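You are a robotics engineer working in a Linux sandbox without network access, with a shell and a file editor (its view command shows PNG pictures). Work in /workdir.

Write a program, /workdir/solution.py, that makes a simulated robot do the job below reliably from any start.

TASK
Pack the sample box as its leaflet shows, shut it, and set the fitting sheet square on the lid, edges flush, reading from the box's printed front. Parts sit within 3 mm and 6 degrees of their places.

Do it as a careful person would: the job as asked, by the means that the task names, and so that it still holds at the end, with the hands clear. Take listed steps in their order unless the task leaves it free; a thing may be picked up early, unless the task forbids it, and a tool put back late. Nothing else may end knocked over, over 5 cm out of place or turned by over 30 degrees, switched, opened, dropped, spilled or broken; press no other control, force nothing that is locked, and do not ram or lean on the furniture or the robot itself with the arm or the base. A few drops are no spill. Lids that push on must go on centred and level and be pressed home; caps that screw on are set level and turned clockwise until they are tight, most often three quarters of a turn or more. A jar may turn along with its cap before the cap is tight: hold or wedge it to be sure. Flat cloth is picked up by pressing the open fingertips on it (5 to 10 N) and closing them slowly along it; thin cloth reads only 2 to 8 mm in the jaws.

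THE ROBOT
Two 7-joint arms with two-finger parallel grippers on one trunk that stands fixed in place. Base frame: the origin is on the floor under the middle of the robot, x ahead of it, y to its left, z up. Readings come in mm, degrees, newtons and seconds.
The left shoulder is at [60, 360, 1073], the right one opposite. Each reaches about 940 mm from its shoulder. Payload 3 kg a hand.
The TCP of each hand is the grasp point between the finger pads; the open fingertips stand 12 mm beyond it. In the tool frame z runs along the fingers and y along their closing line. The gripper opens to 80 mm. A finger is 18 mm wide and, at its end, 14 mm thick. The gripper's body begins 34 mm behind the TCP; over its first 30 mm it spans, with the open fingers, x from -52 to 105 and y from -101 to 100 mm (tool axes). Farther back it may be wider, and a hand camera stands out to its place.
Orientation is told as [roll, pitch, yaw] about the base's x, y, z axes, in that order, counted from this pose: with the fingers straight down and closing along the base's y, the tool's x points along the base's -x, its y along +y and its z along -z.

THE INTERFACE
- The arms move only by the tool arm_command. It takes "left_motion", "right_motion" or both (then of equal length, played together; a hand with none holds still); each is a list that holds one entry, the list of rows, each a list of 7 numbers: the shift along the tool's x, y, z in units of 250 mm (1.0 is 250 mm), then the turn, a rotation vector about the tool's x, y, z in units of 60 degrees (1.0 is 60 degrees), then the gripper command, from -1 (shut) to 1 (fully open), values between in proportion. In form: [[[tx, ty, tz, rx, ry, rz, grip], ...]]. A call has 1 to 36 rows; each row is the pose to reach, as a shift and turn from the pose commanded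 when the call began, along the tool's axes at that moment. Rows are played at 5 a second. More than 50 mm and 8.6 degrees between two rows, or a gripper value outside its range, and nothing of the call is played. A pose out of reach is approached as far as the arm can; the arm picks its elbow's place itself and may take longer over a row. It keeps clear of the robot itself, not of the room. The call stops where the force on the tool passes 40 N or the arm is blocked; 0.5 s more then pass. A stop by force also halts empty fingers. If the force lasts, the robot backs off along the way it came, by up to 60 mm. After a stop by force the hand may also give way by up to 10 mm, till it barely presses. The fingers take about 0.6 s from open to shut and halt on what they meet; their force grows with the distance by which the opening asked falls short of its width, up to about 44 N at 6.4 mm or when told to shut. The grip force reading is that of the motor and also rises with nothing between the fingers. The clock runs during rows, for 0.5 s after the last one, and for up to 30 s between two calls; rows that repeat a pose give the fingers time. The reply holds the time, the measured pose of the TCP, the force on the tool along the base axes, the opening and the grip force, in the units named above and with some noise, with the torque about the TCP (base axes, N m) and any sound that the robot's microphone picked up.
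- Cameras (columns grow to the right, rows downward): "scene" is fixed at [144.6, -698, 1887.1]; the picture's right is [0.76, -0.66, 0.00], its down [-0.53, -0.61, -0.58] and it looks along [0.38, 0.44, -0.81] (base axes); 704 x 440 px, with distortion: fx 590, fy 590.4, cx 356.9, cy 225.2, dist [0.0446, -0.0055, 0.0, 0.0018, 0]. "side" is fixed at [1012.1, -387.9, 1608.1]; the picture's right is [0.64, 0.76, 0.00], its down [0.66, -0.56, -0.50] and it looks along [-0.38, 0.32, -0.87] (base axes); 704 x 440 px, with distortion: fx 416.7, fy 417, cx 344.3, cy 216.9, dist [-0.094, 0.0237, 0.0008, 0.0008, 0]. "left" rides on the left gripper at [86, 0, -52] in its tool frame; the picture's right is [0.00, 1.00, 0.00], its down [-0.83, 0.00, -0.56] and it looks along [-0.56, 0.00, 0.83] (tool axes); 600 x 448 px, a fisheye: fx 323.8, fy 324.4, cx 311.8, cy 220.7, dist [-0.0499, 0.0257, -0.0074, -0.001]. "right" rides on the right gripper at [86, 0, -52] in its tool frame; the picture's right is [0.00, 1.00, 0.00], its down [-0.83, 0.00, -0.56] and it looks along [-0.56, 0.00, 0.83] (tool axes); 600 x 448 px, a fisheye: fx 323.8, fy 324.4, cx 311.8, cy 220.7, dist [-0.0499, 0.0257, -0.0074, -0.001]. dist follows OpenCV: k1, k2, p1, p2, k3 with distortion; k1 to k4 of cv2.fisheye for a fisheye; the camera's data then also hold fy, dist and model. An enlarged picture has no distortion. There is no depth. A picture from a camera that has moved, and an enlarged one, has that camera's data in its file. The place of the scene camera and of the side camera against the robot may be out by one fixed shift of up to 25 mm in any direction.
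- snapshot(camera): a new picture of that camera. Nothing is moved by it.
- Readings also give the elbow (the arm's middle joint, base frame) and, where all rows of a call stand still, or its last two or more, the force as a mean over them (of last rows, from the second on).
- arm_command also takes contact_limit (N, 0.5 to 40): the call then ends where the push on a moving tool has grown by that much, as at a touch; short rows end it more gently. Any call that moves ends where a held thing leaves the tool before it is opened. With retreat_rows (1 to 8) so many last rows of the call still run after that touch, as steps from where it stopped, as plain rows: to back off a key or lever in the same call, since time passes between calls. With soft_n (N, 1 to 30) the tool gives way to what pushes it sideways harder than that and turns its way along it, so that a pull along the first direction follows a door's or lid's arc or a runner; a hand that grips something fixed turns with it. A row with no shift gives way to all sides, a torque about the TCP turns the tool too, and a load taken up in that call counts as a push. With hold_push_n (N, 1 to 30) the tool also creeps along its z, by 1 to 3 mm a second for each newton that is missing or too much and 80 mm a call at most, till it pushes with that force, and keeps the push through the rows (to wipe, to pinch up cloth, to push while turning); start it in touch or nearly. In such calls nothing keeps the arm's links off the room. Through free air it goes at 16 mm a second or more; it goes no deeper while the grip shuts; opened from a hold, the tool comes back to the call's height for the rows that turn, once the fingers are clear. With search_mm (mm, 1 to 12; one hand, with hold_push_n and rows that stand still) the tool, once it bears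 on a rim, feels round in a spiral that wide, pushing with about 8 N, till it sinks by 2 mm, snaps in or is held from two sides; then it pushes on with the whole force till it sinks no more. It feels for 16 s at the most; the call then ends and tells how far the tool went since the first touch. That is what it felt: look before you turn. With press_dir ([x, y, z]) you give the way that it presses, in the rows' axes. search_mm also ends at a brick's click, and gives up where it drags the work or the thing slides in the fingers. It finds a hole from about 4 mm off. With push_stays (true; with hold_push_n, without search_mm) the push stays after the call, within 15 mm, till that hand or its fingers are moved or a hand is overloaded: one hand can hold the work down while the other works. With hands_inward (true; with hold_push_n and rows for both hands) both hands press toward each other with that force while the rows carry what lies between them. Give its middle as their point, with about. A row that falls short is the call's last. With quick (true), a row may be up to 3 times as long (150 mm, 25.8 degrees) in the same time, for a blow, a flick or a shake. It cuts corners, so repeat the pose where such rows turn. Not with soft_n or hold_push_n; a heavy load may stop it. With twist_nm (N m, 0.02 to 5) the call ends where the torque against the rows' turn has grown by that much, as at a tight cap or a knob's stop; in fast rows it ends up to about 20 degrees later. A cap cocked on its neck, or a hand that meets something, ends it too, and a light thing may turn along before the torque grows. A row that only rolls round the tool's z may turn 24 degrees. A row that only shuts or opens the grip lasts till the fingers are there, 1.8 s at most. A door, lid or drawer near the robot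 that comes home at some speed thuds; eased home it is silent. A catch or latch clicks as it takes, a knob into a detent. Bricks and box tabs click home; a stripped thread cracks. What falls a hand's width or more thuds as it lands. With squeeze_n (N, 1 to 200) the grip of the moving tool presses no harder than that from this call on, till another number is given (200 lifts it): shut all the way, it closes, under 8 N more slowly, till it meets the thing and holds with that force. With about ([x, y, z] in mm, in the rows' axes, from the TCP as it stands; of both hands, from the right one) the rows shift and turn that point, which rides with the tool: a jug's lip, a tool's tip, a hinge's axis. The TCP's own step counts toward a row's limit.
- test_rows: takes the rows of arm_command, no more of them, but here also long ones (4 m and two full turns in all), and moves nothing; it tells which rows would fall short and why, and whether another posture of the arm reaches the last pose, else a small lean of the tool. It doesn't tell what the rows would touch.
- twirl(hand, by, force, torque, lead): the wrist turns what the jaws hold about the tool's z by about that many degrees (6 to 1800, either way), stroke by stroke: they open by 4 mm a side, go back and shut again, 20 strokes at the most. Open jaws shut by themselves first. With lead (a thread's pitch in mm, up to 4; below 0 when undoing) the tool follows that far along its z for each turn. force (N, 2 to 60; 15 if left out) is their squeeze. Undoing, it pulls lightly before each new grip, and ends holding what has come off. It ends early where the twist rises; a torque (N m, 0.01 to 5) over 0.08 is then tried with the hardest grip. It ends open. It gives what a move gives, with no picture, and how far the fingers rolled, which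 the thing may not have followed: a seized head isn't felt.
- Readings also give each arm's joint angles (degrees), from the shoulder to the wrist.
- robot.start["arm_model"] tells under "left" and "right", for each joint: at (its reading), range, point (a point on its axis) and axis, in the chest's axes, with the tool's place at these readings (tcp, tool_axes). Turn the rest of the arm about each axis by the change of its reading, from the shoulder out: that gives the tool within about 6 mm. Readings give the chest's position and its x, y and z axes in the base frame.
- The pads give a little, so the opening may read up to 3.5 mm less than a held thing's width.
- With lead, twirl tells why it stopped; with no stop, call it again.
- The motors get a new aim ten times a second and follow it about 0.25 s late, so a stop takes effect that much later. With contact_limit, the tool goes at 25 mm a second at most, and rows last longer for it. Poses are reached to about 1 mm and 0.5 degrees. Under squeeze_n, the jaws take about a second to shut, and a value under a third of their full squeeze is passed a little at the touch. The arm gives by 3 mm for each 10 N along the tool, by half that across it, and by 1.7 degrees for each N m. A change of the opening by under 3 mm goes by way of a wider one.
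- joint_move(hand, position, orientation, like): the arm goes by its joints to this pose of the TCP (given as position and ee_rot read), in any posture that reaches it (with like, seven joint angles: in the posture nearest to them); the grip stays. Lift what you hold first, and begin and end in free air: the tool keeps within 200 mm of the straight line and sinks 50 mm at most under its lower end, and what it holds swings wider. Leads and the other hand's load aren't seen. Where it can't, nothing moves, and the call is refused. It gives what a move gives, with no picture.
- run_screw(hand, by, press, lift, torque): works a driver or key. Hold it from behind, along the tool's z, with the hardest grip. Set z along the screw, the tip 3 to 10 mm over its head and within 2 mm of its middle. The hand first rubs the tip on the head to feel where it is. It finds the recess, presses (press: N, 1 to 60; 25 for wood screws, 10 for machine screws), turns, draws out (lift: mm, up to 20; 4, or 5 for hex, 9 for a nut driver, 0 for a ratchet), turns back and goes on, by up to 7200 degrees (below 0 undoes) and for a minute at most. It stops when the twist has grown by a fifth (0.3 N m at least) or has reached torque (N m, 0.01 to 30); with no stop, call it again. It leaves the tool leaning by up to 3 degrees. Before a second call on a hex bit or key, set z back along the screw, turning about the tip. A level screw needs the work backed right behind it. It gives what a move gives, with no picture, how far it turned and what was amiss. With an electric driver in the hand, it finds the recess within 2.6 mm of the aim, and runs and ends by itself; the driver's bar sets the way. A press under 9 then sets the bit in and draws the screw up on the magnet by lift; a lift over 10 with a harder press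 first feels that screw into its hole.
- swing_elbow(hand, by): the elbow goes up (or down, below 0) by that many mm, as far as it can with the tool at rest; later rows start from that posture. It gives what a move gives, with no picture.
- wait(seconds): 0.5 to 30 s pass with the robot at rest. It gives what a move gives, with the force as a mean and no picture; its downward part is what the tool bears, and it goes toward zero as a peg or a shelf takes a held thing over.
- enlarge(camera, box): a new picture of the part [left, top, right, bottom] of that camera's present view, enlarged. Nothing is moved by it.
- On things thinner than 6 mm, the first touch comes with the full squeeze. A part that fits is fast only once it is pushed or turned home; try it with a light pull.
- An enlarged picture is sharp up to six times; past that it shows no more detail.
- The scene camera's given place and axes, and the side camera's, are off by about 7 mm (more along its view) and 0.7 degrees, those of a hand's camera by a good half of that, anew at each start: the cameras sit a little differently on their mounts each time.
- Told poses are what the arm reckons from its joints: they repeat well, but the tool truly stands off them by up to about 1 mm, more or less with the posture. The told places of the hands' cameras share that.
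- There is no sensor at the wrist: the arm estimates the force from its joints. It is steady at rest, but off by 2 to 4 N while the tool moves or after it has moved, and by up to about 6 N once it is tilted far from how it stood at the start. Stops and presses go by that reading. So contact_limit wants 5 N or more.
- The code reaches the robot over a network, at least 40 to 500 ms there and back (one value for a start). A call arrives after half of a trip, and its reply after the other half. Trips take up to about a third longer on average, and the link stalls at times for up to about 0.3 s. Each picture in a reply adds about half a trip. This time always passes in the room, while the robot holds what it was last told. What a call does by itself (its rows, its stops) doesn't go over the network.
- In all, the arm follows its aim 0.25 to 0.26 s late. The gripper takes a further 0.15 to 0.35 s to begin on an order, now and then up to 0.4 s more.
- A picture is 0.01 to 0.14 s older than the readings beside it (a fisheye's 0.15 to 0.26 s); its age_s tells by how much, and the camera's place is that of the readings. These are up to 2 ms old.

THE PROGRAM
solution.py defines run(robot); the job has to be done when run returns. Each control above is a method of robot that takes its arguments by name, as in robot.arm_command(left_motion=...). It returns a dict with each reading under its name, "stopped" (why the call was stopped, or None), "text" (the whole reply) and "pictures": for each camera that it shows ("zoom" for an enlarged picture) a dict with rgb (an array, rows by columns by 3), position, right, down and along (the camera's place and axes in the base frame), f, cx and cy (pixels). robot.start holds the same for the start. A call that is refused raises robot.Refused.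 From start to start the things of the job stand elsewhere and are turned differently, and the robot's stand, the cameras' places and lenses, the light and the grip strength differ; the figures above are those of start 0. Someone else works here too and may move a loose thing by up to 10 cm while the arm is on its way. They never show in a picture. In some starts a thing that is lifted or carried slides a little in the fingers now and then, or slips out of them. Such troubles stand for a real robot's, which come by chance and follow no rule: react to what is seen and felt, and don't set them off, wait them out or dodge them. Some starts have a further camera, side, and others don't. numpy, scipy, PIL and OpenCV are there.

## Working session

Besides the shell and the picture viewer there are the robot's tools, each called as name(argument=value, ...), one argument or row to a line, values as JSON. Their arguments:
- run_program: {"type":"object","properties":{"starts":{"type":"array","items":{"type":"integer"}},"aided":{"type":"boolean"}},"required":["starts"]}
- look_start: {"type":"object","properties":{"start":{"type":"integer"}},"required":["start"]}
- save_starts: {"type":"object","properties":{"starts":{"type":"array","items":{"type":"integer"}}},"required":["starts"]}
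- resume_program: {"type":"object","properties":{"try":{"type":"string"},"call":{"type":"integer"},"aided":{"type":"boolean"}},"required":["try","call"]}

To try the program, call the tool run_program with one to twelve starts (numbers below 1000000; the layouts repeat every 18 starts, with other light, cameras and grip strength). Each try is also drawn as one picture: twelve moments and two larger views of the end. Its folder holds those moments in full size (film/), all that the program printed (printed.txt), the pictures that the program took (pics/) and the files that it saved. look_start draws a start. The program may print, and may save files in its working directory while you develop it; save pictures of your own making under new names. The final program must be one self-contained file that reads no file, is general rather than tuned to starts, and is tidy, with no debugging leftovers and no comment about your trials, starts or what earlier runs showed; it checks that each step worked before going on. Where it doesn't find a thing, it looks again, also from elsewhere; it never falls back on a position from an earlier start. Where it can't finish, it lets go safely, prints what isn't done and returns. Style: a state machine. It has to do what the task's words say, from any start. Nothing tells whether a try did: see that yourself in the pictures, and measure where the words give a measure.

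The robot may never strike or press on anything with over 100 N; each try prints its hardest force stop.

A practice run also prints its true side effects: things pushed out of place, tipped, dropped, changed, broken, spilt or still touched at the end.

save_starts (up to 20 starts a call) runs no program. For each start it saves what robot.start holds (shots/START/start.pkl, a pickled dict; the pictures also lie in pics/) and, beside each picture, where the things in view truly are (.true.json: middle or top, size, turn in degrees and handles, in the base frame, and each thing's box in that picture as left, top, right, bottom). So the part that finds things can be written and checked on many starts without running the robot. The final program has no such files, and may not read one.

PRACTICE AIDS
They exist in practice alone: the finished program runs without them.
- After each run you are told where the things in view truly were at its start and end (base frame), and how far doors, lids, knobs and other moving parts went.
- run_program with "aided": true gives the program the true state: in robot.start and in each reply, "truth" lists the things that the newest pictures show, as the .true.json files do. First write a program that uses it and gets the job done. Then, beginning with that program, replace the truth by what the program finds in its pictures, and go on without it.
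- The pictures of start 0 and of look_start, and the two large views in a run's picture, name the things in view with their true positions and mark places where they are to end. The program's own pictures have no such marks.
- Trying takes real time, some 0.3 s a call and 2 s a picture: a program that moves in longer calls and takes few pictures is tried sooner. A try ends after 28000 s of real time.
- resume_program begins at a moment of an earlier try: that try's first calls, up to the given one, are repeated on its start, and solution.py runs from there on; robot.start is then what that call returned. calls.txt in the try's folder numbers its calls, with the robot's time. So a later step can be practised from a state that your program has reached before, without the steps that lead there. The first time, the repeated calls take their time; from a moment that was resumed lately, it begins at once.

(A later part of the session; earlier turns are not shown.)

```bash
cd /workdir; cat src/60_job.py
```

```text
# ---------------------------------------------------------------- the job

# Views: the camera's x, y and height, the tool's yaw, and the slant of the line of sight.
FIRST_VIEWS = ((430, -130, 450, 0, 22), (470, 60, 470, 0, 25), (470, -300, 470, 0, 25))
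PART_VIEWS = ((-70, -280, 330, 10, 10), (50, -330, 330, 90, 20), (180, -250, 350, 160, 0), (110, -80, 340, 195, 8))
OUTER_VIEWS = ((70, -640, 340, 90, 42), (-110, -560, 340, 55, 38))
SLANTED_BOX_VIEW, BOX_VIEW, FRONT_VIEW = (0, 20, 330, -45, 22), (-60, -20, 350, 0, 15), (-170, 0, 320, 0, 35)
CLOSE_BOX_VIEW = (-40, 0, 250, 0, 10)
LID_VIEWS = {"right": (140, -210, 340, 100, 25), "left": (10, 130, 340, 10, 12)}
BEHIND_VIEWS = ((190, -190, 340, 110, 25), (210, -50, 360, 150, 0))
LEFT_VIEWS = ((-80, 10, 330, 10, 12), (-90, 230, 330, 0, 12), (20, 300, 330, -90, 18), (130, 170, 340, -175, 5))

PECKS = 0.0, 0.0, -1.0, 1.0, -1.8, 1.8
CAGE_RADIUS, CAGE_OVERLAP, CAGE_PLAY = 108.0, 17.0, 7.0
CAGE_YAW, CAGE_PITCH, CAGE_ROLLS = 115.0, 63.0, (-40.0, 20.0)

# Scooping: the sheet's tilt, the fingers' slope and their opening, from under the edge to the grip.
SCOOP = ((2, 40, 80), (6, 33, 70), (10, 26, 56), (14, 20, 40), (18, 19, 20), (20, 20, 8), (20, 20, 0))
UNSCOOP = ((17, 17, 8), (13, 20, 40), (10, 26, 66), (8.5, 36, 80))
SCOOP_SLOPE, SCOOP_INSET, PAD_BACK = 42.0, 8.0, 8.0
SHEET_RUN_ON = 6.0


def cage(box, angle):
    """The left tool's pose with the lid's side edge between its fingers, and an opening that never pinches the lid."""
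    lid = box @ lid_frame(angle)
    tool = turn_of(box) @ tool_pose((0, 0, 0), CAGE_YAW, CAGE_PITCH)
    tool = tool @ turn(z=-np.clip(np.degrees(np.arctan2(*lid[:3, 2] @ tool[:3, :2])), *CAGE_ROLLS))
    aslant = np.abs(lid[:3, 2] @ tool[:3, :3])
    opening = (aslant @ [FINGER_WIDTH, 0, CAGE_OVERLAP] + LID_THICKNESS) / aslant[1] + CAGE_PLAY
    point = carry(lid, (CAGE_RADIUS, (BOX_WIDTH - CAGE_OVERLAP) / 2, -LID_THICKNESS / 2))
    return shift(*point) @ tool @ shift(z=CAGE_OVERLAP / 2 - TIP), opening


def scoop_pose(sheet, pivot, sheet_tilt, slope, opening):
    """The tool with its lower pad under the end of a sheet that tilts about a line at this x."""
    arm = pivot + SHEET_LENGTH / 2 - SCOOP_INSET
    touch = shift(pivot - arm * cos(sheet_tilt), 0, arm * sin(sheet_tilt) - SHEET_THICKNESS)
    return sheet @ touch @ turn(y=slope - 90) @ tool_pose((0, 0, 0), -90) @ shift(0, opening / 2, PAD_BACK)


class Job:
    """The state machine. Each state is a method that returns the next one."""

    def __init__(self, robot):
        self.robot = robot
        self.scene = Scene()
        self.right, self.left = (Arm(robot, name) for name in HANDS)
        self.planners = {arm: Planner(self.scene, arm) for arm in (self.right, self.left)}
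        self.arm = self.right
        self.attempts = Counter()
        self.part = self.hold = self.span = None
        self.sheet_hold = None
        self.sheet_set = False

    @property
    def planner(self):
        return self.planners[self.arm]

    def run(self):
        state = self.survey
        try:
            while state:
                state = state()
        except (Trouble, self.robot.Refused) as trouble:
            print("Stopped:", trouble)
            self.let_go()
        for arm in (self.right, self.left):
            self.park(arm)
        self.report()

    def attempt(self, what, limit):
        self.attempts[what] += 1
        if self.attempts[what] > limit:
            raise Trouble(f"could not {what}")

    def report(self):
        left_over = [f"pack the {part.name}" for part in PARTS if part not in self.scene.packed]
        left_over += ["shut the lid"] * bool(self.scene.lid) + ["set the sheet on the lid"] * (not self.sheet_set)
        print("Not done: " + ", ".join(left_over) if left_over else "Done.")

    # Moving about and looking

    def soar(self, arm, goal, jaws):
        """Rises above everything and goes to a pose that is as high."""
        rise = CRUISE - arm.pose[2, 3]
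        if rise > 30:
            arm.move(shift(z=rise) @ arm.pose)
        return arm.move(goal, jaws=jaws)

    def park(self, arm):
        goal = arm.viewpoint(np.array([330, 400 * arm.side, TABLE + 420]), 0, tilt(arm.mount))
        for _ in range(2):
            if gap(arm.pose, goal)[0] > 30:
                self.soar(arm, goal, arm.jaws)
        return gap(arm.pose, goal)[0] < 100

    def make_room(self, arm):
        """Only one arm at a time works over the bench."""
        if not self.park(self.left if arm is self.right else self.right):
            raise Trouble("one arm is in the way of the other")

    def fly(self, arm, goal):
        self.make_room(arm)
        return self.soar(arm, goal, FULL_OPENING)

    def travel(self, arm, goal, jaws=None, load=()):
        self.make_room(arm)
        opening = arm.opening if jaws is None else max(jaws, arm.opening)
        return arm.move(*self.planners[arm].route(goal, opening, load), jaws=jaws, step=25.0 if load else 40.0)

    def look(self, arm):
        """Takes a picture and brings the scene up to date with it."""
        view = arm.picture()
        if arm is self.arm and self.hold is not None:
            view.blinds.append((arm.pose @ self.hold, self.part.half + 2))
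        view.shows_box = self.scene.take_in(view)
        if self.scene.ground:
            self.scene.review(view)
        return view

    def look_from(self, arm, spot, frame=None):
        frame = self.scene.box if frame is None else frame
        self.fly(arm, arm.viewpoint(carry(frame, spot[:3]), heading(frame) + spot[3], spot[4]))
        return self.look(arm)

    def find_box(self):
        for spot in FIRST_VIEWS:
            view = self.look_from(self.right, spot, shift(z=TABLE))
            if view.shows_box:
                return view
        raise Trouble("the box is not to be seen")

    def take_stock(self, views):
        """Looks for every part that is unaccounted for, and maps the ground."""
        for part in self.missing():
            self.scene.find_part(part, views)
        for view in views:
            self.scene.map_ground(view)

    def missing(self):
        return [part for part in PARTS if part not in self.scene.packed and part not in self.scene.loose]

    def measure_lid(self, arm):
        for spot in (LID_VIEWS[arm.name], FRONT_VIEW):
            angle = self.scene.lid_angle(self.look_from(arm, spot))
            if angle is not None:
                self.scene.lid = 0.0 if angle < 2.0 else LID_OPEN if angle > LID_OPEN - 10 else angle
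                return self.scene.lid
        raise Trouble("the lid is not to be seen")

    def find_sheet(self, views):
        """Looks for the sheet on its rest, on the shut lid and on the bench."""
        heights = [REST_SIZE[2]] + [LID_TOP] * (not self.scene.lid) + [0.0]
        self.scene.sheet = None
        if not any(self.scene.find_sheet(views, height + SHEET_THICKNESS) for height in heights):
            return False
        if self.sheet_lies_at(REST_SIZE[2]):
            self.scene.rest = self.scene.sheet @ shift(z=-SHEET_THICKNESS - REST_SIZE[2] / 2)
        return True

    def sheet_lies_at(self, height):
        return abs(self.scene.sheet[2, 3] - TABLE - height) < 6

    # States: taking stock

    def survey(self):
        views = [self.find_box()] + [self.look_from(self.right, spot) for spot in (SLANTED_BOX_VIEW, *OUTER_VIEWS, *PART_VIEWS)]
        left_views = [self.look_from(self.left, spot) for spot in LEFT_VIEWS]
        self.find_sheet(left_views)
        self.take_stock(views + left_views)
        return self.choose

    def tactic(self, part, lid):
        """The state, arm and part with which to get at this part, with the lid at this angle, or None."""
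        for arm, planner in self.planners.items():
            if planner.best_grasp(part, lid=lid):
                return self.pick, arm, part
        near = [other for other, pose in self.scene.loose.items()
                if other is not part and gap(pose, self.scene.loose[part])[0] < 130]
        for arm, planner in self.planners.items():
            for other in near:
                if planner.best_grasp(other, lid=lid) and planner.best_grasp(part, [other], lid):
                    return self.pick, arm, other
        for arm, planner in self.planners.items():
            if planner.dragging(part, lid):
                return self.drag, arm, part
        return None

    def choose(self):
        """Decides which part to take up next and how, and whether the lid has to make way for it."""
        scene = self.scene
        waiting = [part for part in PARTS if part not in scene.packed]
        if not waiting:
            return self.inspect
        for planner in self.planners.values():
            planner.verdicts.clear()
        if scene.lid < LID_OPEN:
            tactics = (self.tactic(part, scene.lid) for part in waiting if part in scene.loose and not self.tactic(part, LID_OPEN))
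            state, self.arm, self.part = next(filter(None, tactics), (self.open_lid, self.right, None))
            return state
        self.part = waiting[0]
        if self.part in scene.loose:
            tactic = self.tactic(self.part, LID_OPEN)
            if tactic:
                state, self.arm, self.part = tactic
                return state
            if self.tactic(self.part, LID_RAISED):
                return self.raise_lid
            del scene.loose[self.part]
        return self.search

    def search(self):
        """Looks over the bench again; a part that is nowhere on it lies under the lid."""
        self.attempt(f"find the {self.part.name} where a hand can take it", 5)
        views = []
        for spot in (*PART_VIEWS, BOX_VIEW):
            views.append(self.look_from(self.right, spot))
            if self.scene.find_part(self.part, views[-1:]):
                break
        self.take_stock(views)
        return self.choose if self.part in self.scene.loose else self.raise_lid

    # States: the lid

    def swing_lid(self, to):
        """Takes the lid's edge loosely between the left fingers, leads it to this angle and leaves it."""
        arm, scene = self.left, self.scene
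        self.look_from(arm, LID_VIEWS["left"])
        box, aside = scene.box, shift(*40 * scene.box[:3, 1])
        poses, openings = zip(*(cage(box, angle) for angle in np.linspace(scene.lid, to, int(abs(to - scene.lid) / 4) + 2)))
        if not self.travel(arm, aside @ poses[0], openings[0] + 30):
            return
        self.look(arm)
        if gap(box, scene.box)[0] < 5 and arm.move(poses[0], step=15.0, contact_limit=8):
            arm.grip(openings[0])
            arm.play(poses, openings)
            if to > LID_AJAR:
                arm.grip(openings[-1] + 25)
            scene.lid = 0.0 if to <= LID_AJAR else LID_OPEN if to > LID_OPEN - 10 else to
        arm.move(aside @ arm.pose, step=10.0)
        arm.move(shift(z=90) @ arm.pose)
        scene.doubt_box(2.0)

    def raise_lid(self):
        """Stands the lid up, short of where it would fall shut, to get at what lies under it."""
        self.attempt("get at what lies under the lid", 4)
        self.swing_lid(LID_RAISED)
        if self.measure_lid(self.right) == LID_OPEN:
            return self.raise_lid
        if not self.scene.lid:
            raise Trouble("the lid fell shut")
        self.take_stock([self.look_from(self.right, spot) for spot in BEHIND_VIEWS])
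        return self.choose

    def open_lid(self):
        self.attempt("open the lid again", 6)
        self.swing_lid(LID_OPEN - 2)
        return self.choose if self.measure_lid(self.left) == LID_OPEN else self.open_lid

    def shut_lid(self):
        self.attempt("shut the lid", 3)
        self.swing_lid(LID_AJAR)
        return self.shut_lid if self.measure_lid(self.left) > LID_AJAR else self.press_lid

    def press_lid(self):
        """Presses the lid home near its front edge."""
        arm, scene = self.left, self.scene
        self.attempt("press the lid home", 3)
        home = scene.box @ tool_pose((25 - BOX_DEPTH / 2, 0, LID_TOP + TIP))
        if self.travel(arm, shift(z=15 + BOX_DEPTH * sin(scene.lid)) @ home, 0.0):
            arm.move(shift(z=-6) @ home, step=3.0, contact_limit=12)
            arm.move(shift(z=40) @ home, step=15.0)
        return self.press_lid if self.measure_lid(arm) else self.locate_sheet

    # States: the parts

    def pick(self):
        arm, part, scene = self.arm, self.part, self.scene
        self.attempt(f"pick up the {part.name}", 10)
        for _ in range(3):
            planned = scene.loose[part]
            grasp = next((grasp for grasp in self.planner.grasps(part, planned, self.planner.room([part]))
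                          if arm.can_follow([grasp.stand_off, grasp.tool])), None)
            if grasp is None or not self.travel(arm, grasp.stand_off, grasp.jaws):
                del scene.loose[part]
                break
            view = self.look(arm)
            if part not in scene.loose:
                break
            moved = scene.loose[part] @ inverse(planned)
            tool = view.aim(moved @ grasp.tool)
            if gap(tool, grasp.tool)[0] < 3 and self.planner.clearance(self.planner.room([part]), tool, grasp.jaws) > 1:
                return self.close_on(grasp, tool)
        return self.choose

    def drag(self):
        """Slides a part out of a tight corner under the fingertips."""
        arm, part, scene = self.arm, self.part, self.scene
        self.attempt(f"slide the {part.name} out", 5)
        planned, (tool, slide) = scene.loose[part], self.planner.dragging(part)
        if self.travel(arm, shift(z=STAND_OFF) @ tool, 0.0):
            self.look(arm)
            if part in scene.loose and gap(planned, scene.loose[part])[0] < 4:
                self.slide(arm, tool, slide, 9.0)
                scene.loose[part] = slide @ planned
                arm.grip(FULL_OPENING / 2)
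                self.look(arm)
        return self.choose

    def slide(self, arm, tool, motion, force):
        """Sets the fingertips on a thing at this pose, moves them while they press, and lifts them off."""
        arm.move(shift(z=8) @ tool, step=20.0)
        arm.move(shift(z=-2) @ tool, step=1.5, contact_limit=5)
        press = {"hold_push_n": force, "press_dir": (-arm.pose[2, :3]).tolist()}
        arm.play([arm.pose] * 3, **press)
        arm.move(motion @ arm.pose, step=3.0, swing=1.0, **press)
        arm.move(shift(z=12) @ arm.pose, step=5.0)
        arm.move(shift(z=STAND_OFF - 12) @ arm.pose, step=25.0)

    def close_on(self, grasp, tool):
        arm, part = self.arm, self.part
        away = shift(*STAND_OFF * grasp.out) @ tool
        arm.move(shift(*25 * grasp.out) @ tool, step=15.0)
        if arm.move(tool, step=5.0, contact_limit=9):
            arm.settle(tool)
            arm.grip(0.0, squeeze_n=part.squeeze)
            if abs(arm.opening - grasp.span + 1) < 3.5:
                del self.scene.loose[part]
                self.hold, self.span = grasp.hold, grasp.span
                arm.move(shift(*-20 * grasp.out) @ away, step=8.0)
                return self.carry
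            arm.grip(grasp.jaws)
        arm.move(away, step=15.0)
        self.look(arm)
        return self.choose

    def load(self):
        return [(self.hold, self.part.half)]

    def check_hold(self):
        """Looks at the part in the fingers; returns the picture, or None if it does not show how the part is held."""
        if not self.holding():
            return None
        view = self.look(self.arm)
        view.blinds.pop()
        hold = self.scene.fit_held(self.part, self.hold, view)
        if hold is None:
            self.arm.rest()
            return None
        self.hold = hold
        return view

    def holding(self):
        return self.arm.opening > min(self.part.size) / 2

    def carry(self):
        """Decides whether the part goes into the box now or is set down first."""
        seen = self.check_hold()
        if not self.holding():
            return self.dropped
        due = next(part for part in PARTS if part not in self.scene.packed)
        ready = seen and self.part is due and self.scene.lid == LID_OPEN
        return self.pack if ready and self.planner.packing(self.part, self.hold, self.span) is not None else self.set_aside

    def set_aside(self):
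        """Sets the part down on the bench, turning it toward upright if it has tumbled."""
        arm, part, planned = self.arm, self.part, self.hold
        self.attempt(f"set the {part.name} down", 10)
        parking = self.planner.parking(part, planned, self.span)
        if parking is None:
            raise Trouble(f"there is no room to set the {part.name} down")
        spot, pose = parking
        arrived = self.travel(arm, shift(*-20 * spot.out) @ spot.stand_off, load=self.load())
        self.check_hold()
        if not self.holding():
            return self.dropped
        distance, angle = gap(planned, self.hold)
        if not arrived or distance > 3 or angle > 3:
            return self.set_aside
        arm.move(shift(z=-0.5) @ spot.tool @ planned @ inverse(self.hold), step=5.0, contact_limit=7)
        self.release(spot.jaws, spot.out)
        self.scene.loose[part] = pose
        self.look(arm)
        return self.choose

    def release(self, jaws, out):
        arm = self.arm
        arm.grip(jaws)
        self.hold = None
        arm.move(shift(*15 * out) @ arm.pose, step=5.0)
        arm.move(shift(*(STAND_OFF - 15) * out) @ arm.pose, step=20.0)

    def pack(self):
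        """Brings the part over its pocket and down to the foam, steering by pictures that show both."""
        arm, part, scene = self.arm, self.part, self.scene
        self.attempt(f"get the {part.name} into its pocket", 6)
        view = None
        for height in (BOX_HEIGHT + 14, FOAM_TOP + 6):
            aim = self.planner.packing(part, self.hold, self.span)
            if aim is None:
                return self.withdraw
            goal = scene.box @ shift(z=height + part.half[2] - aim[2, 3]) @ aim @ inverse(self.hold)
            arrived = self.lower(view.aim(goal)) if view else self.travel(arm, goal, load=self.load())
            view = self.check_hold()
            if not (arrived and view and view.shows_box):
                return self.withdraw
        return self.insert(view)

    def insert(self, view):
        """Sinks the part in its pocket; where it meets the rim, it is tried a little to either side."""
        arm, part, scene = self.arm, self.part, self.scene
        for aside in PECKS:
            aim = self.planner.packing(part, self.hold, self.span)
            if aim is None or not view.shows_box:
                break
            self.lower(view.aim(scene.box @ aim @ inverse(self.hold) @ shift(x=aside)))
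            view = self.check_hold()
            if view is None:
                break
            off = inverse(aim) @ inverse(scene.box) @ view.true_tool @ self.hold
            if view.shows_box and np.abs(off[:2, 3]).max() < 2.2 and off[2, 3] < 1.5 and tilt(off) < 2.5:
                self.release(self.span + RELEASE_SWING - 2, UP)
                scene.doubt_box(3.0 if part.shape == "rail" else 0.7)
                return self.check_pocket
            arm.move(shift(z=max(FOAM_TOP + 4 + part.half[2] - aim[2, 3] - off[2, 3], 3)) @ arm.pose, step=5.0)
        return self.withdraw

    def lower(self, goal):
        """Gets in line above the goal, then comes down on it by touch."""
        arm = self.arm
        above = shift(z=max(arm.pose[2, 3] - goal[2, 3], 0)) @ goal
        return arm.move(above, step=10.0, swing=3.0) and arm.move(goal, step=4.0, contact_limit=7)

    def withdraw(self):
        """Lifts the part out of the box for another go."""
        arm = self.arm
        if not self.holding():
            return self.dropped
        bottom = (arm.pose @ self.hold)[2, 3] - self.part.half[2]
        arm.move(shift(z=max(TABLE + BOX_HEIGHT + 30 - bottom, 20)) @ arm.pose, step=10.0)
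        return self.carry

    def seated(self, part, view):
        """Whether the part lies in its pocket; where the picture leaves a doubt, a second one is taken from above it."""
        scene = self.scene
        scene.packed[part] = part.seat()
        pose, seated = scene.fit_in_box(part, view)
        if not seated:
            pose, seated = scene.fit_in_box(part, self.look_from(self.right, (part.pocket[0] - 50, part.pocket[1] / 2, 240, 0, 15)))
        del scene.packed[part]
        if seated:
            scene.packed[part] = inverse(scene.box) @ pose
        elif pose is not None:
            scene.loose[part] = pose
        return seated

    def check_pocket(self):
        self.scene.packed[self.part] = self.part.seat()
        if self.seated(self.part, self.look(self.arm)):
            print(f"Packed the {self.part.name}.")
        return self.choose

    def inspect(self):
        """A last look at every part in the box before the lid hides them."""
        self.attempt("get every part to lie in its pocket", 4)
        view = self.look_from(self.right, CLOSE_BOX_VIEW)
        return self.shut_lid if all(self.seated(part, view) for part in PARTS) else self.choose

    def dropped(self):
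        print(f"The {self.part.name} slipped out of the fingers.")
        self.hold = None
        self.arm.move(shift(z=60) @ self.arm.pose, step=20.0)
        return self.search

    # States: the sheet

    def locate_sheet(self):
        self.attempt("find the sheet", 6)
        views = []
        for spot in LEFT_VIEWS:
            views.append(self.look_from(self.left, spot))
            if len(views) > 1 and self.find_sheet(views):
                return self.square_sheet if self.sheet_lies_at(LID_TOP) else self.scoop_sheet
        return self.locate_sheet

    def scoop_sheet(self):
        """Gets the lower finger under the end of the sheet that overhangs its rest, and lifts it into the grip."""
        arm, scene = self.left, self.scene
        self.attempt("pick up the sheet", 4)
        if not self.sheet_lies_at(REST_SIZE[2]):
            raise Trouble("the sheet lies flat on the bench")
        end = turn(z=0 if scene.sheet[0, 0] > 0 else 180)

        def pose(*stage):
            return scoop_pose(scene.sheet @ end, REST_SIZE[0] / 2, *stage)

        def before(back):
            return shift(*(scene.sheet @ end)[:3, :3] @ [-back, 0, -2.5]) @ pose(0, SCOOP_SLOPE, FULL_OPENING)

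        self.fly(arm, shift(z=150) @ before(35))
        arm.read(self.robot.swing_elbow(hand=arm.name, by=-200))
        if not (arm.move(shift(z=30) @ before(35), step=20.0) and arm.move(before(35), step=5.0, contact_limit=9)):
            return self.locate_sheet
        sheet = scene.fit_sheet(scene.sheet, [self.look(arm)], 2.0)
        if sheet is None:
            return self.locate_sheet
        scene.sheet = sheet
        arm.settle(before(30))
        arm.move(before(0), step=6.0, contact_limit=9)
        for stage in SCOOP:
            arm.move(pose(*stage), jaws=stage[2], step=5.0, swing=3.0)
        arm.grip(0.0, squeeze_n=200)
        self.sheet_hold = end
        scene.sheet = None
        return self.lay_sheet

    def lay_sheet(self):
        """Brings the sheet round over the lid, rests its far end there and lowers the near one."""
        arm, scene = self.left, self.scene
        place = scene.sheet_place @ self.sheet_hold @ shift(-SHEET_RUN_ON)

        def pose(*stage):
            return scoop_pose(place, SHEET_LENGTH / 2, *stage)

        landing = pose(UNSCOOP[0][0], UNSCOOP[0][1], 0)
        lifted = shift(z=70) @ arm.pose
        steep = [shift(*at[:2, 3], TABLE + 285) @ turn_of(at) @ turn(x=40) for at in (lifted, landing)]
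        steep = [shift(*50 * at[:3, 2] * [1, 1, 0]) @ at for at in steep]
        arrived = arm.move(lifted, step=15.0) and arm.move(*steep, shift(z=40) @ landing, step=25.0, swing=5.0)
        if arrived and arm.move(shift(z=1) @ landing, step=8.0):
            for stage in UNSCOOP:
                arm.move(pose(*stage), jaws=stage[2], step=5.0, swing=3.0)
            arm.move(shift(*-36 * place[:3, 0]) @ arm.pose, step=3.0)
        self.sheet_hold = None
        arm.move(shift(z=100) @ arm.pose, step=25.0)
        return self.locate_sheet

    def square_sheet(self):
        """Slides the sheet with the fingertips until its edges are flush with the lid's."""
        arm, scene = self.left, self.scene
        self.attempt("square the sheet", 8)
        view = self.look_from(arm, (-70, 0, 270, 0, 16))
        scene.sheet = scene.fit_sheet(scene.sheet, [view], 4.0)
        if scene.sheet is None:
            return self.locate_sheet
        distance, angle = gap(scene.sheet, scene.sheet_place)
        off = np.linalg.norm((scene.sheet - scene.sheet_place)[:2, 3])
        if off < 0.8 and angle < 0.4:
            self.sheet_set = True
            return None
        press = shift(*(scene.sheet[:2, 3] + scene.box[:2, 3]) / 2, scene.sheet_place[2, 3] + TIP) @ turn_of(scene.box) @ FINGERS_DOWN
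        correction = levelled(scene.sheet_place) @ inverse(shift(z=scene.sheet_place[2, 3] - scene.sheet[2, 3]) @ scene.sheet)
        self.slide(arm, press, correction, 6.0)
        scene.sheet = scene.sheet_place
        return self.square_sheet

    def let_go(self):
        """Puts down whatever a hand still holds."""
        if self.hold is not None:
            arm = self.arm
            arm.move(shift(z=TABLE - (arm.pose @ self.hold)[2, 3]) @ arm.pose, step=5.0, contact_limit=7)
            self.release(self.span + RELEASE_SWING, UP)


def run(robot):
    Job(robot).run()
```

```bash
cd /workdir; cat src/30_vision.py; cat exp/dbg.py
```

```text
# ---------------------------------------------------------------- pictures

GAMMA = 1.8
BENCH_COLOUR = np.array([170.0, 152.0, 128.0])
COLOURS = {  # hue, saturation and brightness in a picture that is balanced on the bench's colour
    "red": ((-12, 13), (0.33, 1), (70, 999)),
    "orange": ((15, 37), (0.38, 1), (190, 999)),
    "yellow": ((40, 61), (0.45, 1), (140, 999)),
    "green": ((85, 136), (0.2, 1), (70, 999)),
    "teal": ((105, 180), (0.12, 1), (35, 170)),
    "blue": ((212, 236), (0.3, 1), (70, 999)),
    "white": ((-30, 330), (0, 0.15), (200, 999)),
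    "steel": ((-30, 330), (0, 0.14), (90, 999)),
    "black": ((-30, 330), (0, 0.45), (0, 85)),
    "bench": ((24, 46), (0.16, 0.35), (95, 235)),
    "dull": ((-30, 330), (0, 0.35), (75, 200)),
}


def camera_pose(picture):
    pose = shift(*picture["position"])
    axes = np.array([picture["right"], picture["down"], picture["along"]], float).T
    pose[:3, :3] = Rotation.from_matrix(axes).as_matrix()
    return pose


class View:
    """One picture from a hand's camera, with the camera's place and the hand that was in the way."""

    def __init__(self, picture, hand, tool, opening):
        self.hand, self.tool, self.opening = hand, tool, opening
        self.told = self.pose = camera_pose(picture)
        self.mount = inverse(tool) @ self.told
        self.focus = np.array([picture["f"], picture.get("fy", picture["f"])])
        self.centre = np.array([picture["cx"], picture["cy"]])
        self.bend = picture["dist"] if picture.get("model") == "fisheye" else None
        self.light = cv2.GaussianBlur(np.asarray(picture["rgb"], np.float32) ** GAMMA, (0, 0), 0.6)
        self.rgb = self.light ** (1 / GAMMA)
        self.hsv, self.shows_box = None, False
        self.blinds = [(pose, half + 2.0) for pose, half in finger_cuboids(tool, opening) + palm_cuboids(tool)]

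    @property
    def eye(self):
        return place_of(self.pose)

    @property
    def true_tool(self):
        """Where the tool stands against the things in this picture."""
        return self.pose @ inverse(self.mount)

    def aim(self, pose):
        """The pose to ask of the arm, so that the tool gets to this pose among the things in the picture."""
        return self.tool @ inverse(self.true_tool) @ pose

    def lens(self, points):
        """The pixels of points given in the camera's frame."""
        aside = np.maximum(np.hypot(points[..., 0], points[..., 1]), 1e-9)
        angle = np.arctan2(aside, points[..., 2])
        if self.bend is None:
            radius = np.tan(np.minimum(angle, 1.4))
        else:
            angle = np.minimum(angle, 1.3)
            radius = angle * np.polyval([*self.bend[::-1], 1.0], angle ** 2)
        return points[..., :2] * (radius / aside)[..., None] * self.focus + self.centre

    def pixels(self, points):
        return self.lens(carry(inverse(self.pose), points))

    def framed(self, pixels, border=3):
        inside = ((pixels >= border) & (pixels < np.array(self.rgb.shape[1::-1]) - 1 - border)).all(-1)
        return inside & (np.linalg.norm((pixels - self.centre) / self.focus, axis=-1) < 0.97)

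    def sees(self, points, cuboids=()):
        return self.framed(self.pixels(points)) & ~screened(self.eye, points, self.blinds + list(cuboids))

    def sample(self, pixels, image=None):
        """Reads the picture, or a map of it, at a two-dimensional array of pixels."""
        return cv2.remap(self.rgb if image is None else image, pixels.astype(np.float32), None,
                         cv2.INTER_LINEAR, borderMode=cv2.BORDER_REPLICATE)

    def balance(self, bench):
        """Takes the light and the camera's cast out, given how the bench looks."""
        self.hsv = cv2.cvtColor((self.rgb * BENCH_COLOUR / bench).astype(np.float32), cv2.COLOR_RGB2HSV)
        self.hsv[..., 0] = (self.hsv[..., 0] + 30) % 360 - 30

    def shows(self, colour):
        low, high = np.array(COLOURS[colour]).T
        return ((self.hsv >= low) & (self.hsv <= high)).all(-1).astype(np.float32)

    def read_at(self, points, image, cuboids):
        """A map's values at those of the points that are in sight; nothing, if few are."""
        seen = points[self.sees(points, cuboids)]
        return self.sample(self.pixels(seen)[None], image)[0] if len(seen) > 0.25 * len(points) else np.zeros(1)

    def share(self, colour, points, cuboids=()):
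        return self.read_at(points, self.shows(colour), cuboids).mean()

    def ink(self, points, cuboids=()):
        """How much darker than the paper the print makes this stretch of it."""
        values = self.read_at(points, self.rgb[..., 0], cuboids) + 1.0
        return 1 - values.mean() / np.percentile(values, 80)

    def bare(self):
        """The wide, even, dull stretches of the picture: bench tops and floor."""
        smooth = cv2.GaussianBlur(self.rgb, (0, 0), 1.0)
        spread_near = cv2.morphologyEx(smooth, cv2.MORPH_GRADIENT, np.ones((3, 3))).max(-1)
        even = (self.shows("dull") + self.shows("bench") > 0) & (spread_near < 0.12 * smooth.max(-1))
        even = cv2.morphologyEx(even.astype(np.uint8), cv2.MORPH_OPEN, np.ones((5, 5)))
        _, labels, stats, _ = cv2.connectedComponentsWithStats(even, connectivity=4)
        return cv2.dilate(even * (stats[labels, cv2.CC_STAT_AREA] > 2500), np.ones((3, 3)))


def plane(frame, x_span, y_span, z, cell):
    x, y = np.meshgrid(np.arange(*x_span, cell), np.arange(*y_span, cell), indexing="ij")
    return carry(frame, np.stack([x, y, np.full_like(x, z)], -1))


def search(views, pattern, radius, frame, spans, z, yaws, cuboids=(), cell=2.5, count=4):
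    """The best places and yaws of a colour pattern in a level plane, as (score, pose), best first."""
    points = plane(frame, *spans, z, cell)
    steps = np.arange(-(radius // cell), radius // cell + 1) * cell
    x, y = np.meshgrid(steps, steps, indexing="ij")
    seen = [view.sees(points, cuboids) for view in views]
    pixels = [view.pixels(points) for view in views]
    maps = {colour: (sum(view.sample(at, view.shows(colour)) * clear for view, at, clear in zip(views, pixels, seen))
                     / np.maximum(sum(seen), 1)).astype(np.float32) for colour in pattern(x, y)}
    scores = []
    for yaw in yaws:
        turned = pattern(x * cos(yaw) + y * sin(yaw), y * cos(yaw) - x * sin(yaw))
        scores.append(np.mean([cv2.filter2D(maps[colour], -1, (wanted / wanted.sum() - banned / banned.sum()),
                                            borderType=cv2.BORDER_CONSTANT)
                               for colour, (wanted, banned) in turned.items()], 0))
    best, best_yaw = np.max(scores, 0), np.asarray(yaws)[np.argmax(scores, 0)]
    found = []
    for _ in range(count):
        at = np.unravel_index(best.argmax(), best.shape)
        found.append((best[at], shift(*points[at]) @ turn_of(frame) @ turn(z=best_yaw[at])))
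        best[np.linalg.norm(points - points[at], axis=-1) < 15] = -1
    return found


# ---------------------------------------------------------------- fitting outlines

@dataclass
class Fit:
    step: np.ndarray
    cover: np.ndarray
    samples: int = 0
    matched: int = 0
    score: float = 0.0
    surprise: float = 0.0

    @property
    def share(self):
        return self.matched / max(self.samples, 1)

    @property
    def merit(self):
        return self.score - self.surprise


def crossings(view, pixels, normals, tints, radius):
    """Where edges cross the normal through each pixel, and how clear they are, from 0 to 1."""
    steps = np.arange(-radius - 1, radius + 1.1, 0.5)
    line = pixels[:, None] + steps[:, None] * normals[:, None]
    aside = (normals[:, ::-1] * [1, -1])[:, None]
    light = sum(view.sample(line + way * aside, view.light) for way in (-1.0, 0.0, 1.0)) / 3

    def rising(profile):
        change = profile[:, 2:] - profile[:, :-2]
        return np.where(tints.any(1)[:, None], (change * tints[:, None]).sum(-1), np.linalg.norm(change, axis=-1))

    rise, contrast = rising(light), rising(light ** (1 / GAMMA))
    before, here, after = rise[:, :-2], rise[:, 1:-1], rise[:, 2:]
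    peaks = np.where((here > before) & (here >= after), np.maximum(contrast[:, 1:-1] - 3.0, 0), 0)
    places = steps[2:-2] + 0.25 * (before - after) / np.minimum(before - 2 * here + after, -1e-6)
    best = np.argsort(-peaks, axis=1)[:, :6]
    peaks, places = np.take_along_axis(peaks, best, 1), np.take_along_axis(places, best, 1)
    return np.where(peaks > 0, places, 0), peaks / (peaks + 5.0)


def observe(view, outline, relative, step, cover, cuboids):
    """How the outline's samples move with the step, and the edges that lie within their doubt."""
    seen = relative(view, step)
    edges = outline(place_of(inverse(seen)))
    edges = edges[view.sees(carry(view.pose @ seen, edges[:, 0]), cuboids)]
    if not len(edges):
        return np.zeros((0, len(step))), np.zeros((0, 6)), np.zeros((0, 6))
    pixels, along, across = (view.lens(carry(seen, edges[:, 0] + 0.1 * way)) for way in (0, edges[:, 1], edges[:, 2]))
    normals = unit((along - pixels)[:, ::-1] * [1, -1])
    normals *= np.where(((across - pixels) * normals).sum(1) < 0, -1, 1)[:, None]
    slopes = np.stack([((view.lens(carry(relative(view, step + 0.01 * axis), edges[:, 0])) - pixels) * normals).sum(1)
                       for axis in np.eye(len(step))], 1) / 0.01
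    doubt = np.sqrt(((slopes @ cover) * slopes).sum(1))
    radius = np.ceil(np.clip(3 * np.percentile(doubt, 80), 3, 60))
    return (slopes, *crossings(view, pixels, normals, edges[:, 3], radius))


def agreement(moves, places, clear, blur):
    return (clear * np.exp(-0.5 * ((moves[..., None] - places) / blur) ** 2)).max(-1)


def pull_in(change, slopes, places, clear, back, precision, blur):
    """Draws the outline onto the edges near it while the reach of each edge shrinks."""
    for width in np.geomspace(blur, 0.6, 8):
        pull = clear * np.exp(-0.5 * (((slopes @ change)[:, None] - places) / width) ** 2)
        pull /= (pull.sum(1, keepdims=True) + 0.25) * max(width, 1.2) ** 2
        firmness = precision + slopes.T @ (slopes * pull.sum(1)[:, None])
        change = np.linalg.solve(firmness, slopes.T @ (pull * places).sum(1) + precision @ back)
    return change, firmness


def align(views, outline, relative, cover, cuboids=()):
    """Finds the step, within the doubt of this covariance, that lays an outline on the pictures' edges.

    relative(view, step) is the thing's pose in the camera's frame, outline(eye) its edges.
    """
    precision = np.linalg.inv(cover)
    fit = Fit(np.zeros(len(cover)), cover)
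    for narrowing in (1.0, 0.2, 0.0):
        doubt = cover * narrowing ** 2
        slopes, places, clear = (np.concatenate(column) for column in zip(
            *(observe(view, outline, relative, fit.step, doubt, cuboids) for view in views)))
        if len(slopes) < 12:
            return Fit(np.zeros(len(cover)), cover)
        draws = np.random.default_rng(0).standard_normal((1 + int(2500 * narrowing), len(cover)))
        draws = 1.2 * narrowing * draws @ np.linalg.cholesky(cover).T
        draws[0] = 0
        few = slice(None, None, len(slopes) // 150 + 1)
        moves = draws @ slopes[few].T
        blur = max(1.0, moves.std() / 4)
        votes = agreement(moves, places[few], clear[few], blur).sum(1)
        trials = [pull_in(draws[i], slopes, places, clear, -fit.step, precision, blur) for i in np.argsort(-votes)[:6]]
        change, firmness = max(trials, key=lambda trial: agreement(slopes @ trial[0], places, clear, 0.8).sum()
                               - 0.5 * (fit.step + trial[0]) @ precision @ (fit.step + trial[0]))
        hits = agreement(slopes @ change, places, clear, 0.8)
        step = fit.step + change
        fit = Fit(step, np.linalg.inv(firmness), len(hits), (hits > 0.25).sum(), hits.sum(), 0.5 * step @ precision @ step)
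    return fit


def spread(*doubts):
    return np.diag(np.square(np.concatenate([np.ravel(doubt) for doubt in doubts])))
import json, time, traceback
_T={}; _N=[0]; _J=[None]
_TN={'rail':'sample rail','small block':'small show block','medium block':'medium show block','large block':'large show block','white pot':'white cap pot','orange pack':'orange seal pack','yellow pot':'yellow grease pot'}
np.set_printoptions(precision=2,suppress=True,linewidth=200)
_LOG=open('log.txt','w'); _print=print; _SAID=[]
def print(*a):
    _print(*a,file=_LOG,flush=True)
    if str(a[0]).startswith(('Stopped','Not done','Done','The ','Traceback')): _SAID.append(' '.join(map(str,a))[:110])
def _f(p): return 'None' if p is None else f'{place_of(p)} {rotvec(p)}'
class _R:
    def __init__(s,r): s.r=r; s.start=r.start; s.Refused=r.Refused; s.n=0; s.t=0
    def __getattr__(s,k):
        def call(**a):
            try: z=getattr(s.r,k)(**a)
            except s.r.Refused as e: print('  REFUSED',k,e); raise
            s.n+=1; s.t=z.get('time_s',s.t); s.last=z
            for t in z.get('truth') or []: _T[t['name']]=t
            if z.get('stopped'): print(f'  #{s.n} STOP',z['stopped'][:200])
            if z.get('heard'): print(f'  #{s.n} heard',z['heard'])
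            if k=='test_rows' and 'fall short' in z['text']: print(f'  #{s.n} test:',z['text'][:160].replace('\n',' '))
            if k=='arm_command': s.cmd=z
            return z
        return call
def _wrap(cls,name,after):
    f=getattr(cls,name)
    def g(*a,**k):
        r=f(*a,**k); after(r,*a,**k); return r
    setattr(cls,name,g)
def _pic(v,arm):
    j=_J[0]; z=j.robot.last; p=z['pictures'][arm.name]; n=f'v{j.robot.n:03d}'; v.name=n
    cv2.imwrite(n+'.png',p['rgb'][:,:,::-1]); d={k:(x.tolist() if hasattr(x,'tolist') else x) for k,x in p.items() if k!='rgb'}
    sc=j.scene; d.update(tool=arm.pose.tolist(),width=arm.opening,hand=arm.name,truth=z.get('truth'),state=sc.state.tolist(),cover=sc.cover.tolist(),lid=sc.lid,
        part=j.part and j.part.name,hold=None if j.hold is None else j.hold.tolist(),packed={p.name:q.tolist() for p,q in sc.packed.items()},loose={p.name:q.tolist() for p,q in sc.loose.items()},
        sheet=None if sc.sheet is None else sc.sheet.tolist(),rest=None if sc.rest is None else sc.rest.tolist(),bench={k:x.tolist() for k,x in sc.bench.items()})
    json.dump(d,open(n+'.json','w'))
_wrap(Arm,'picture',_pic)
def _play(r,arm,poses,*a,**k):
    if not r: print(f'  #{_J[0].robot.n} short',arm.name,np.array(gap(arm.pose,poses[-1])),'joints',_J[0].robot.cmd[arm.name+'_joint angles'],'F',_J[0].robot.cmd[arm.name+'_contact_force'],'w',arm.opening)
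_wrap(Arm,'play',_play)
_wrap(Scene,'take_in',lambda r,s,v: None if r else print('  ',v.name,'no box'))
def _held(r,s,part,hold,v):
    o='' if r is None or not v.shows_box else 'in box '+_f(inverse(s.box@part.seat())@v.true_tool@r)
    print('  ',v.name,'held w',v.opening,'d',_f(None if r is None else r@inverse(hold)),o)
_wrap(Scene,'fit_held',_held)
_wrap(Scene,'fit_in_box',lambda r,s,p,v: print('  ',v.name,'pocket',r[1],_f(None if r[0] is None else inverse(s.box@p.seat())@r[0])))
_wrap(Scene,'lid_angle',lambda r,s,v: print('  ',v.name,'lid',r and round(r,1),_T.get('sample box lid',{}).get('now','')))
_wrap(Scene,'find_part',lambda r,s,p,vs: print('   find',p.name,r and carry(inverse(s.box),place_of(s.loose[p])).round(),vs[-1].name))
_wrap(Scene,'fit_sheet',lambda r,s,p,vs,*a: print('  ',vs[-1].name,'sheet',_f(None if r is None else inverse(s.sheet_place)@r)))
_wrap(Planner,'parking',lambda r,s,p,h,w: print('   parking',r and _f(inverse(s.scene.box)@r[1]),r and yaw_and_lean(r[0].tool)))
def _state(name):
    f=getattr(Job,name)
    def g(j,*a):
        print(f'#{j.robot.n} t={j.robot.t:.0f} {name}',j.part.name+' '+j.arm.name[0] if j.part and name in('pick','search','set_aside','pack','drag') else '',
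              *([round(yaw_and_lean(a[1])[0]),yaw_and_lean(a[1])[1].round(),'jaws',a[0].jaws,'out',a[0].out] if name=='close_on' else []))
        return f(j,*a)
    setattr(Job,name,g)
for _n in 'press_lid inspect drag survey search raise_lid open_lid shut_lid pick close_on set_aside pack withdraw dropped locate_sheet scoop_sheet lay_sheet square_sheet'.split(): _state(_n)
def run(robot):
    j=_J[0]=Job(_R(robot))
    try: j.run()
    except Exception: print(traceback.format_exc())
    _print(' | '.join(_SAID)); print('calls',j.robot.n,'time',j.robot.t,'cpu',round(time.process_time()))
```

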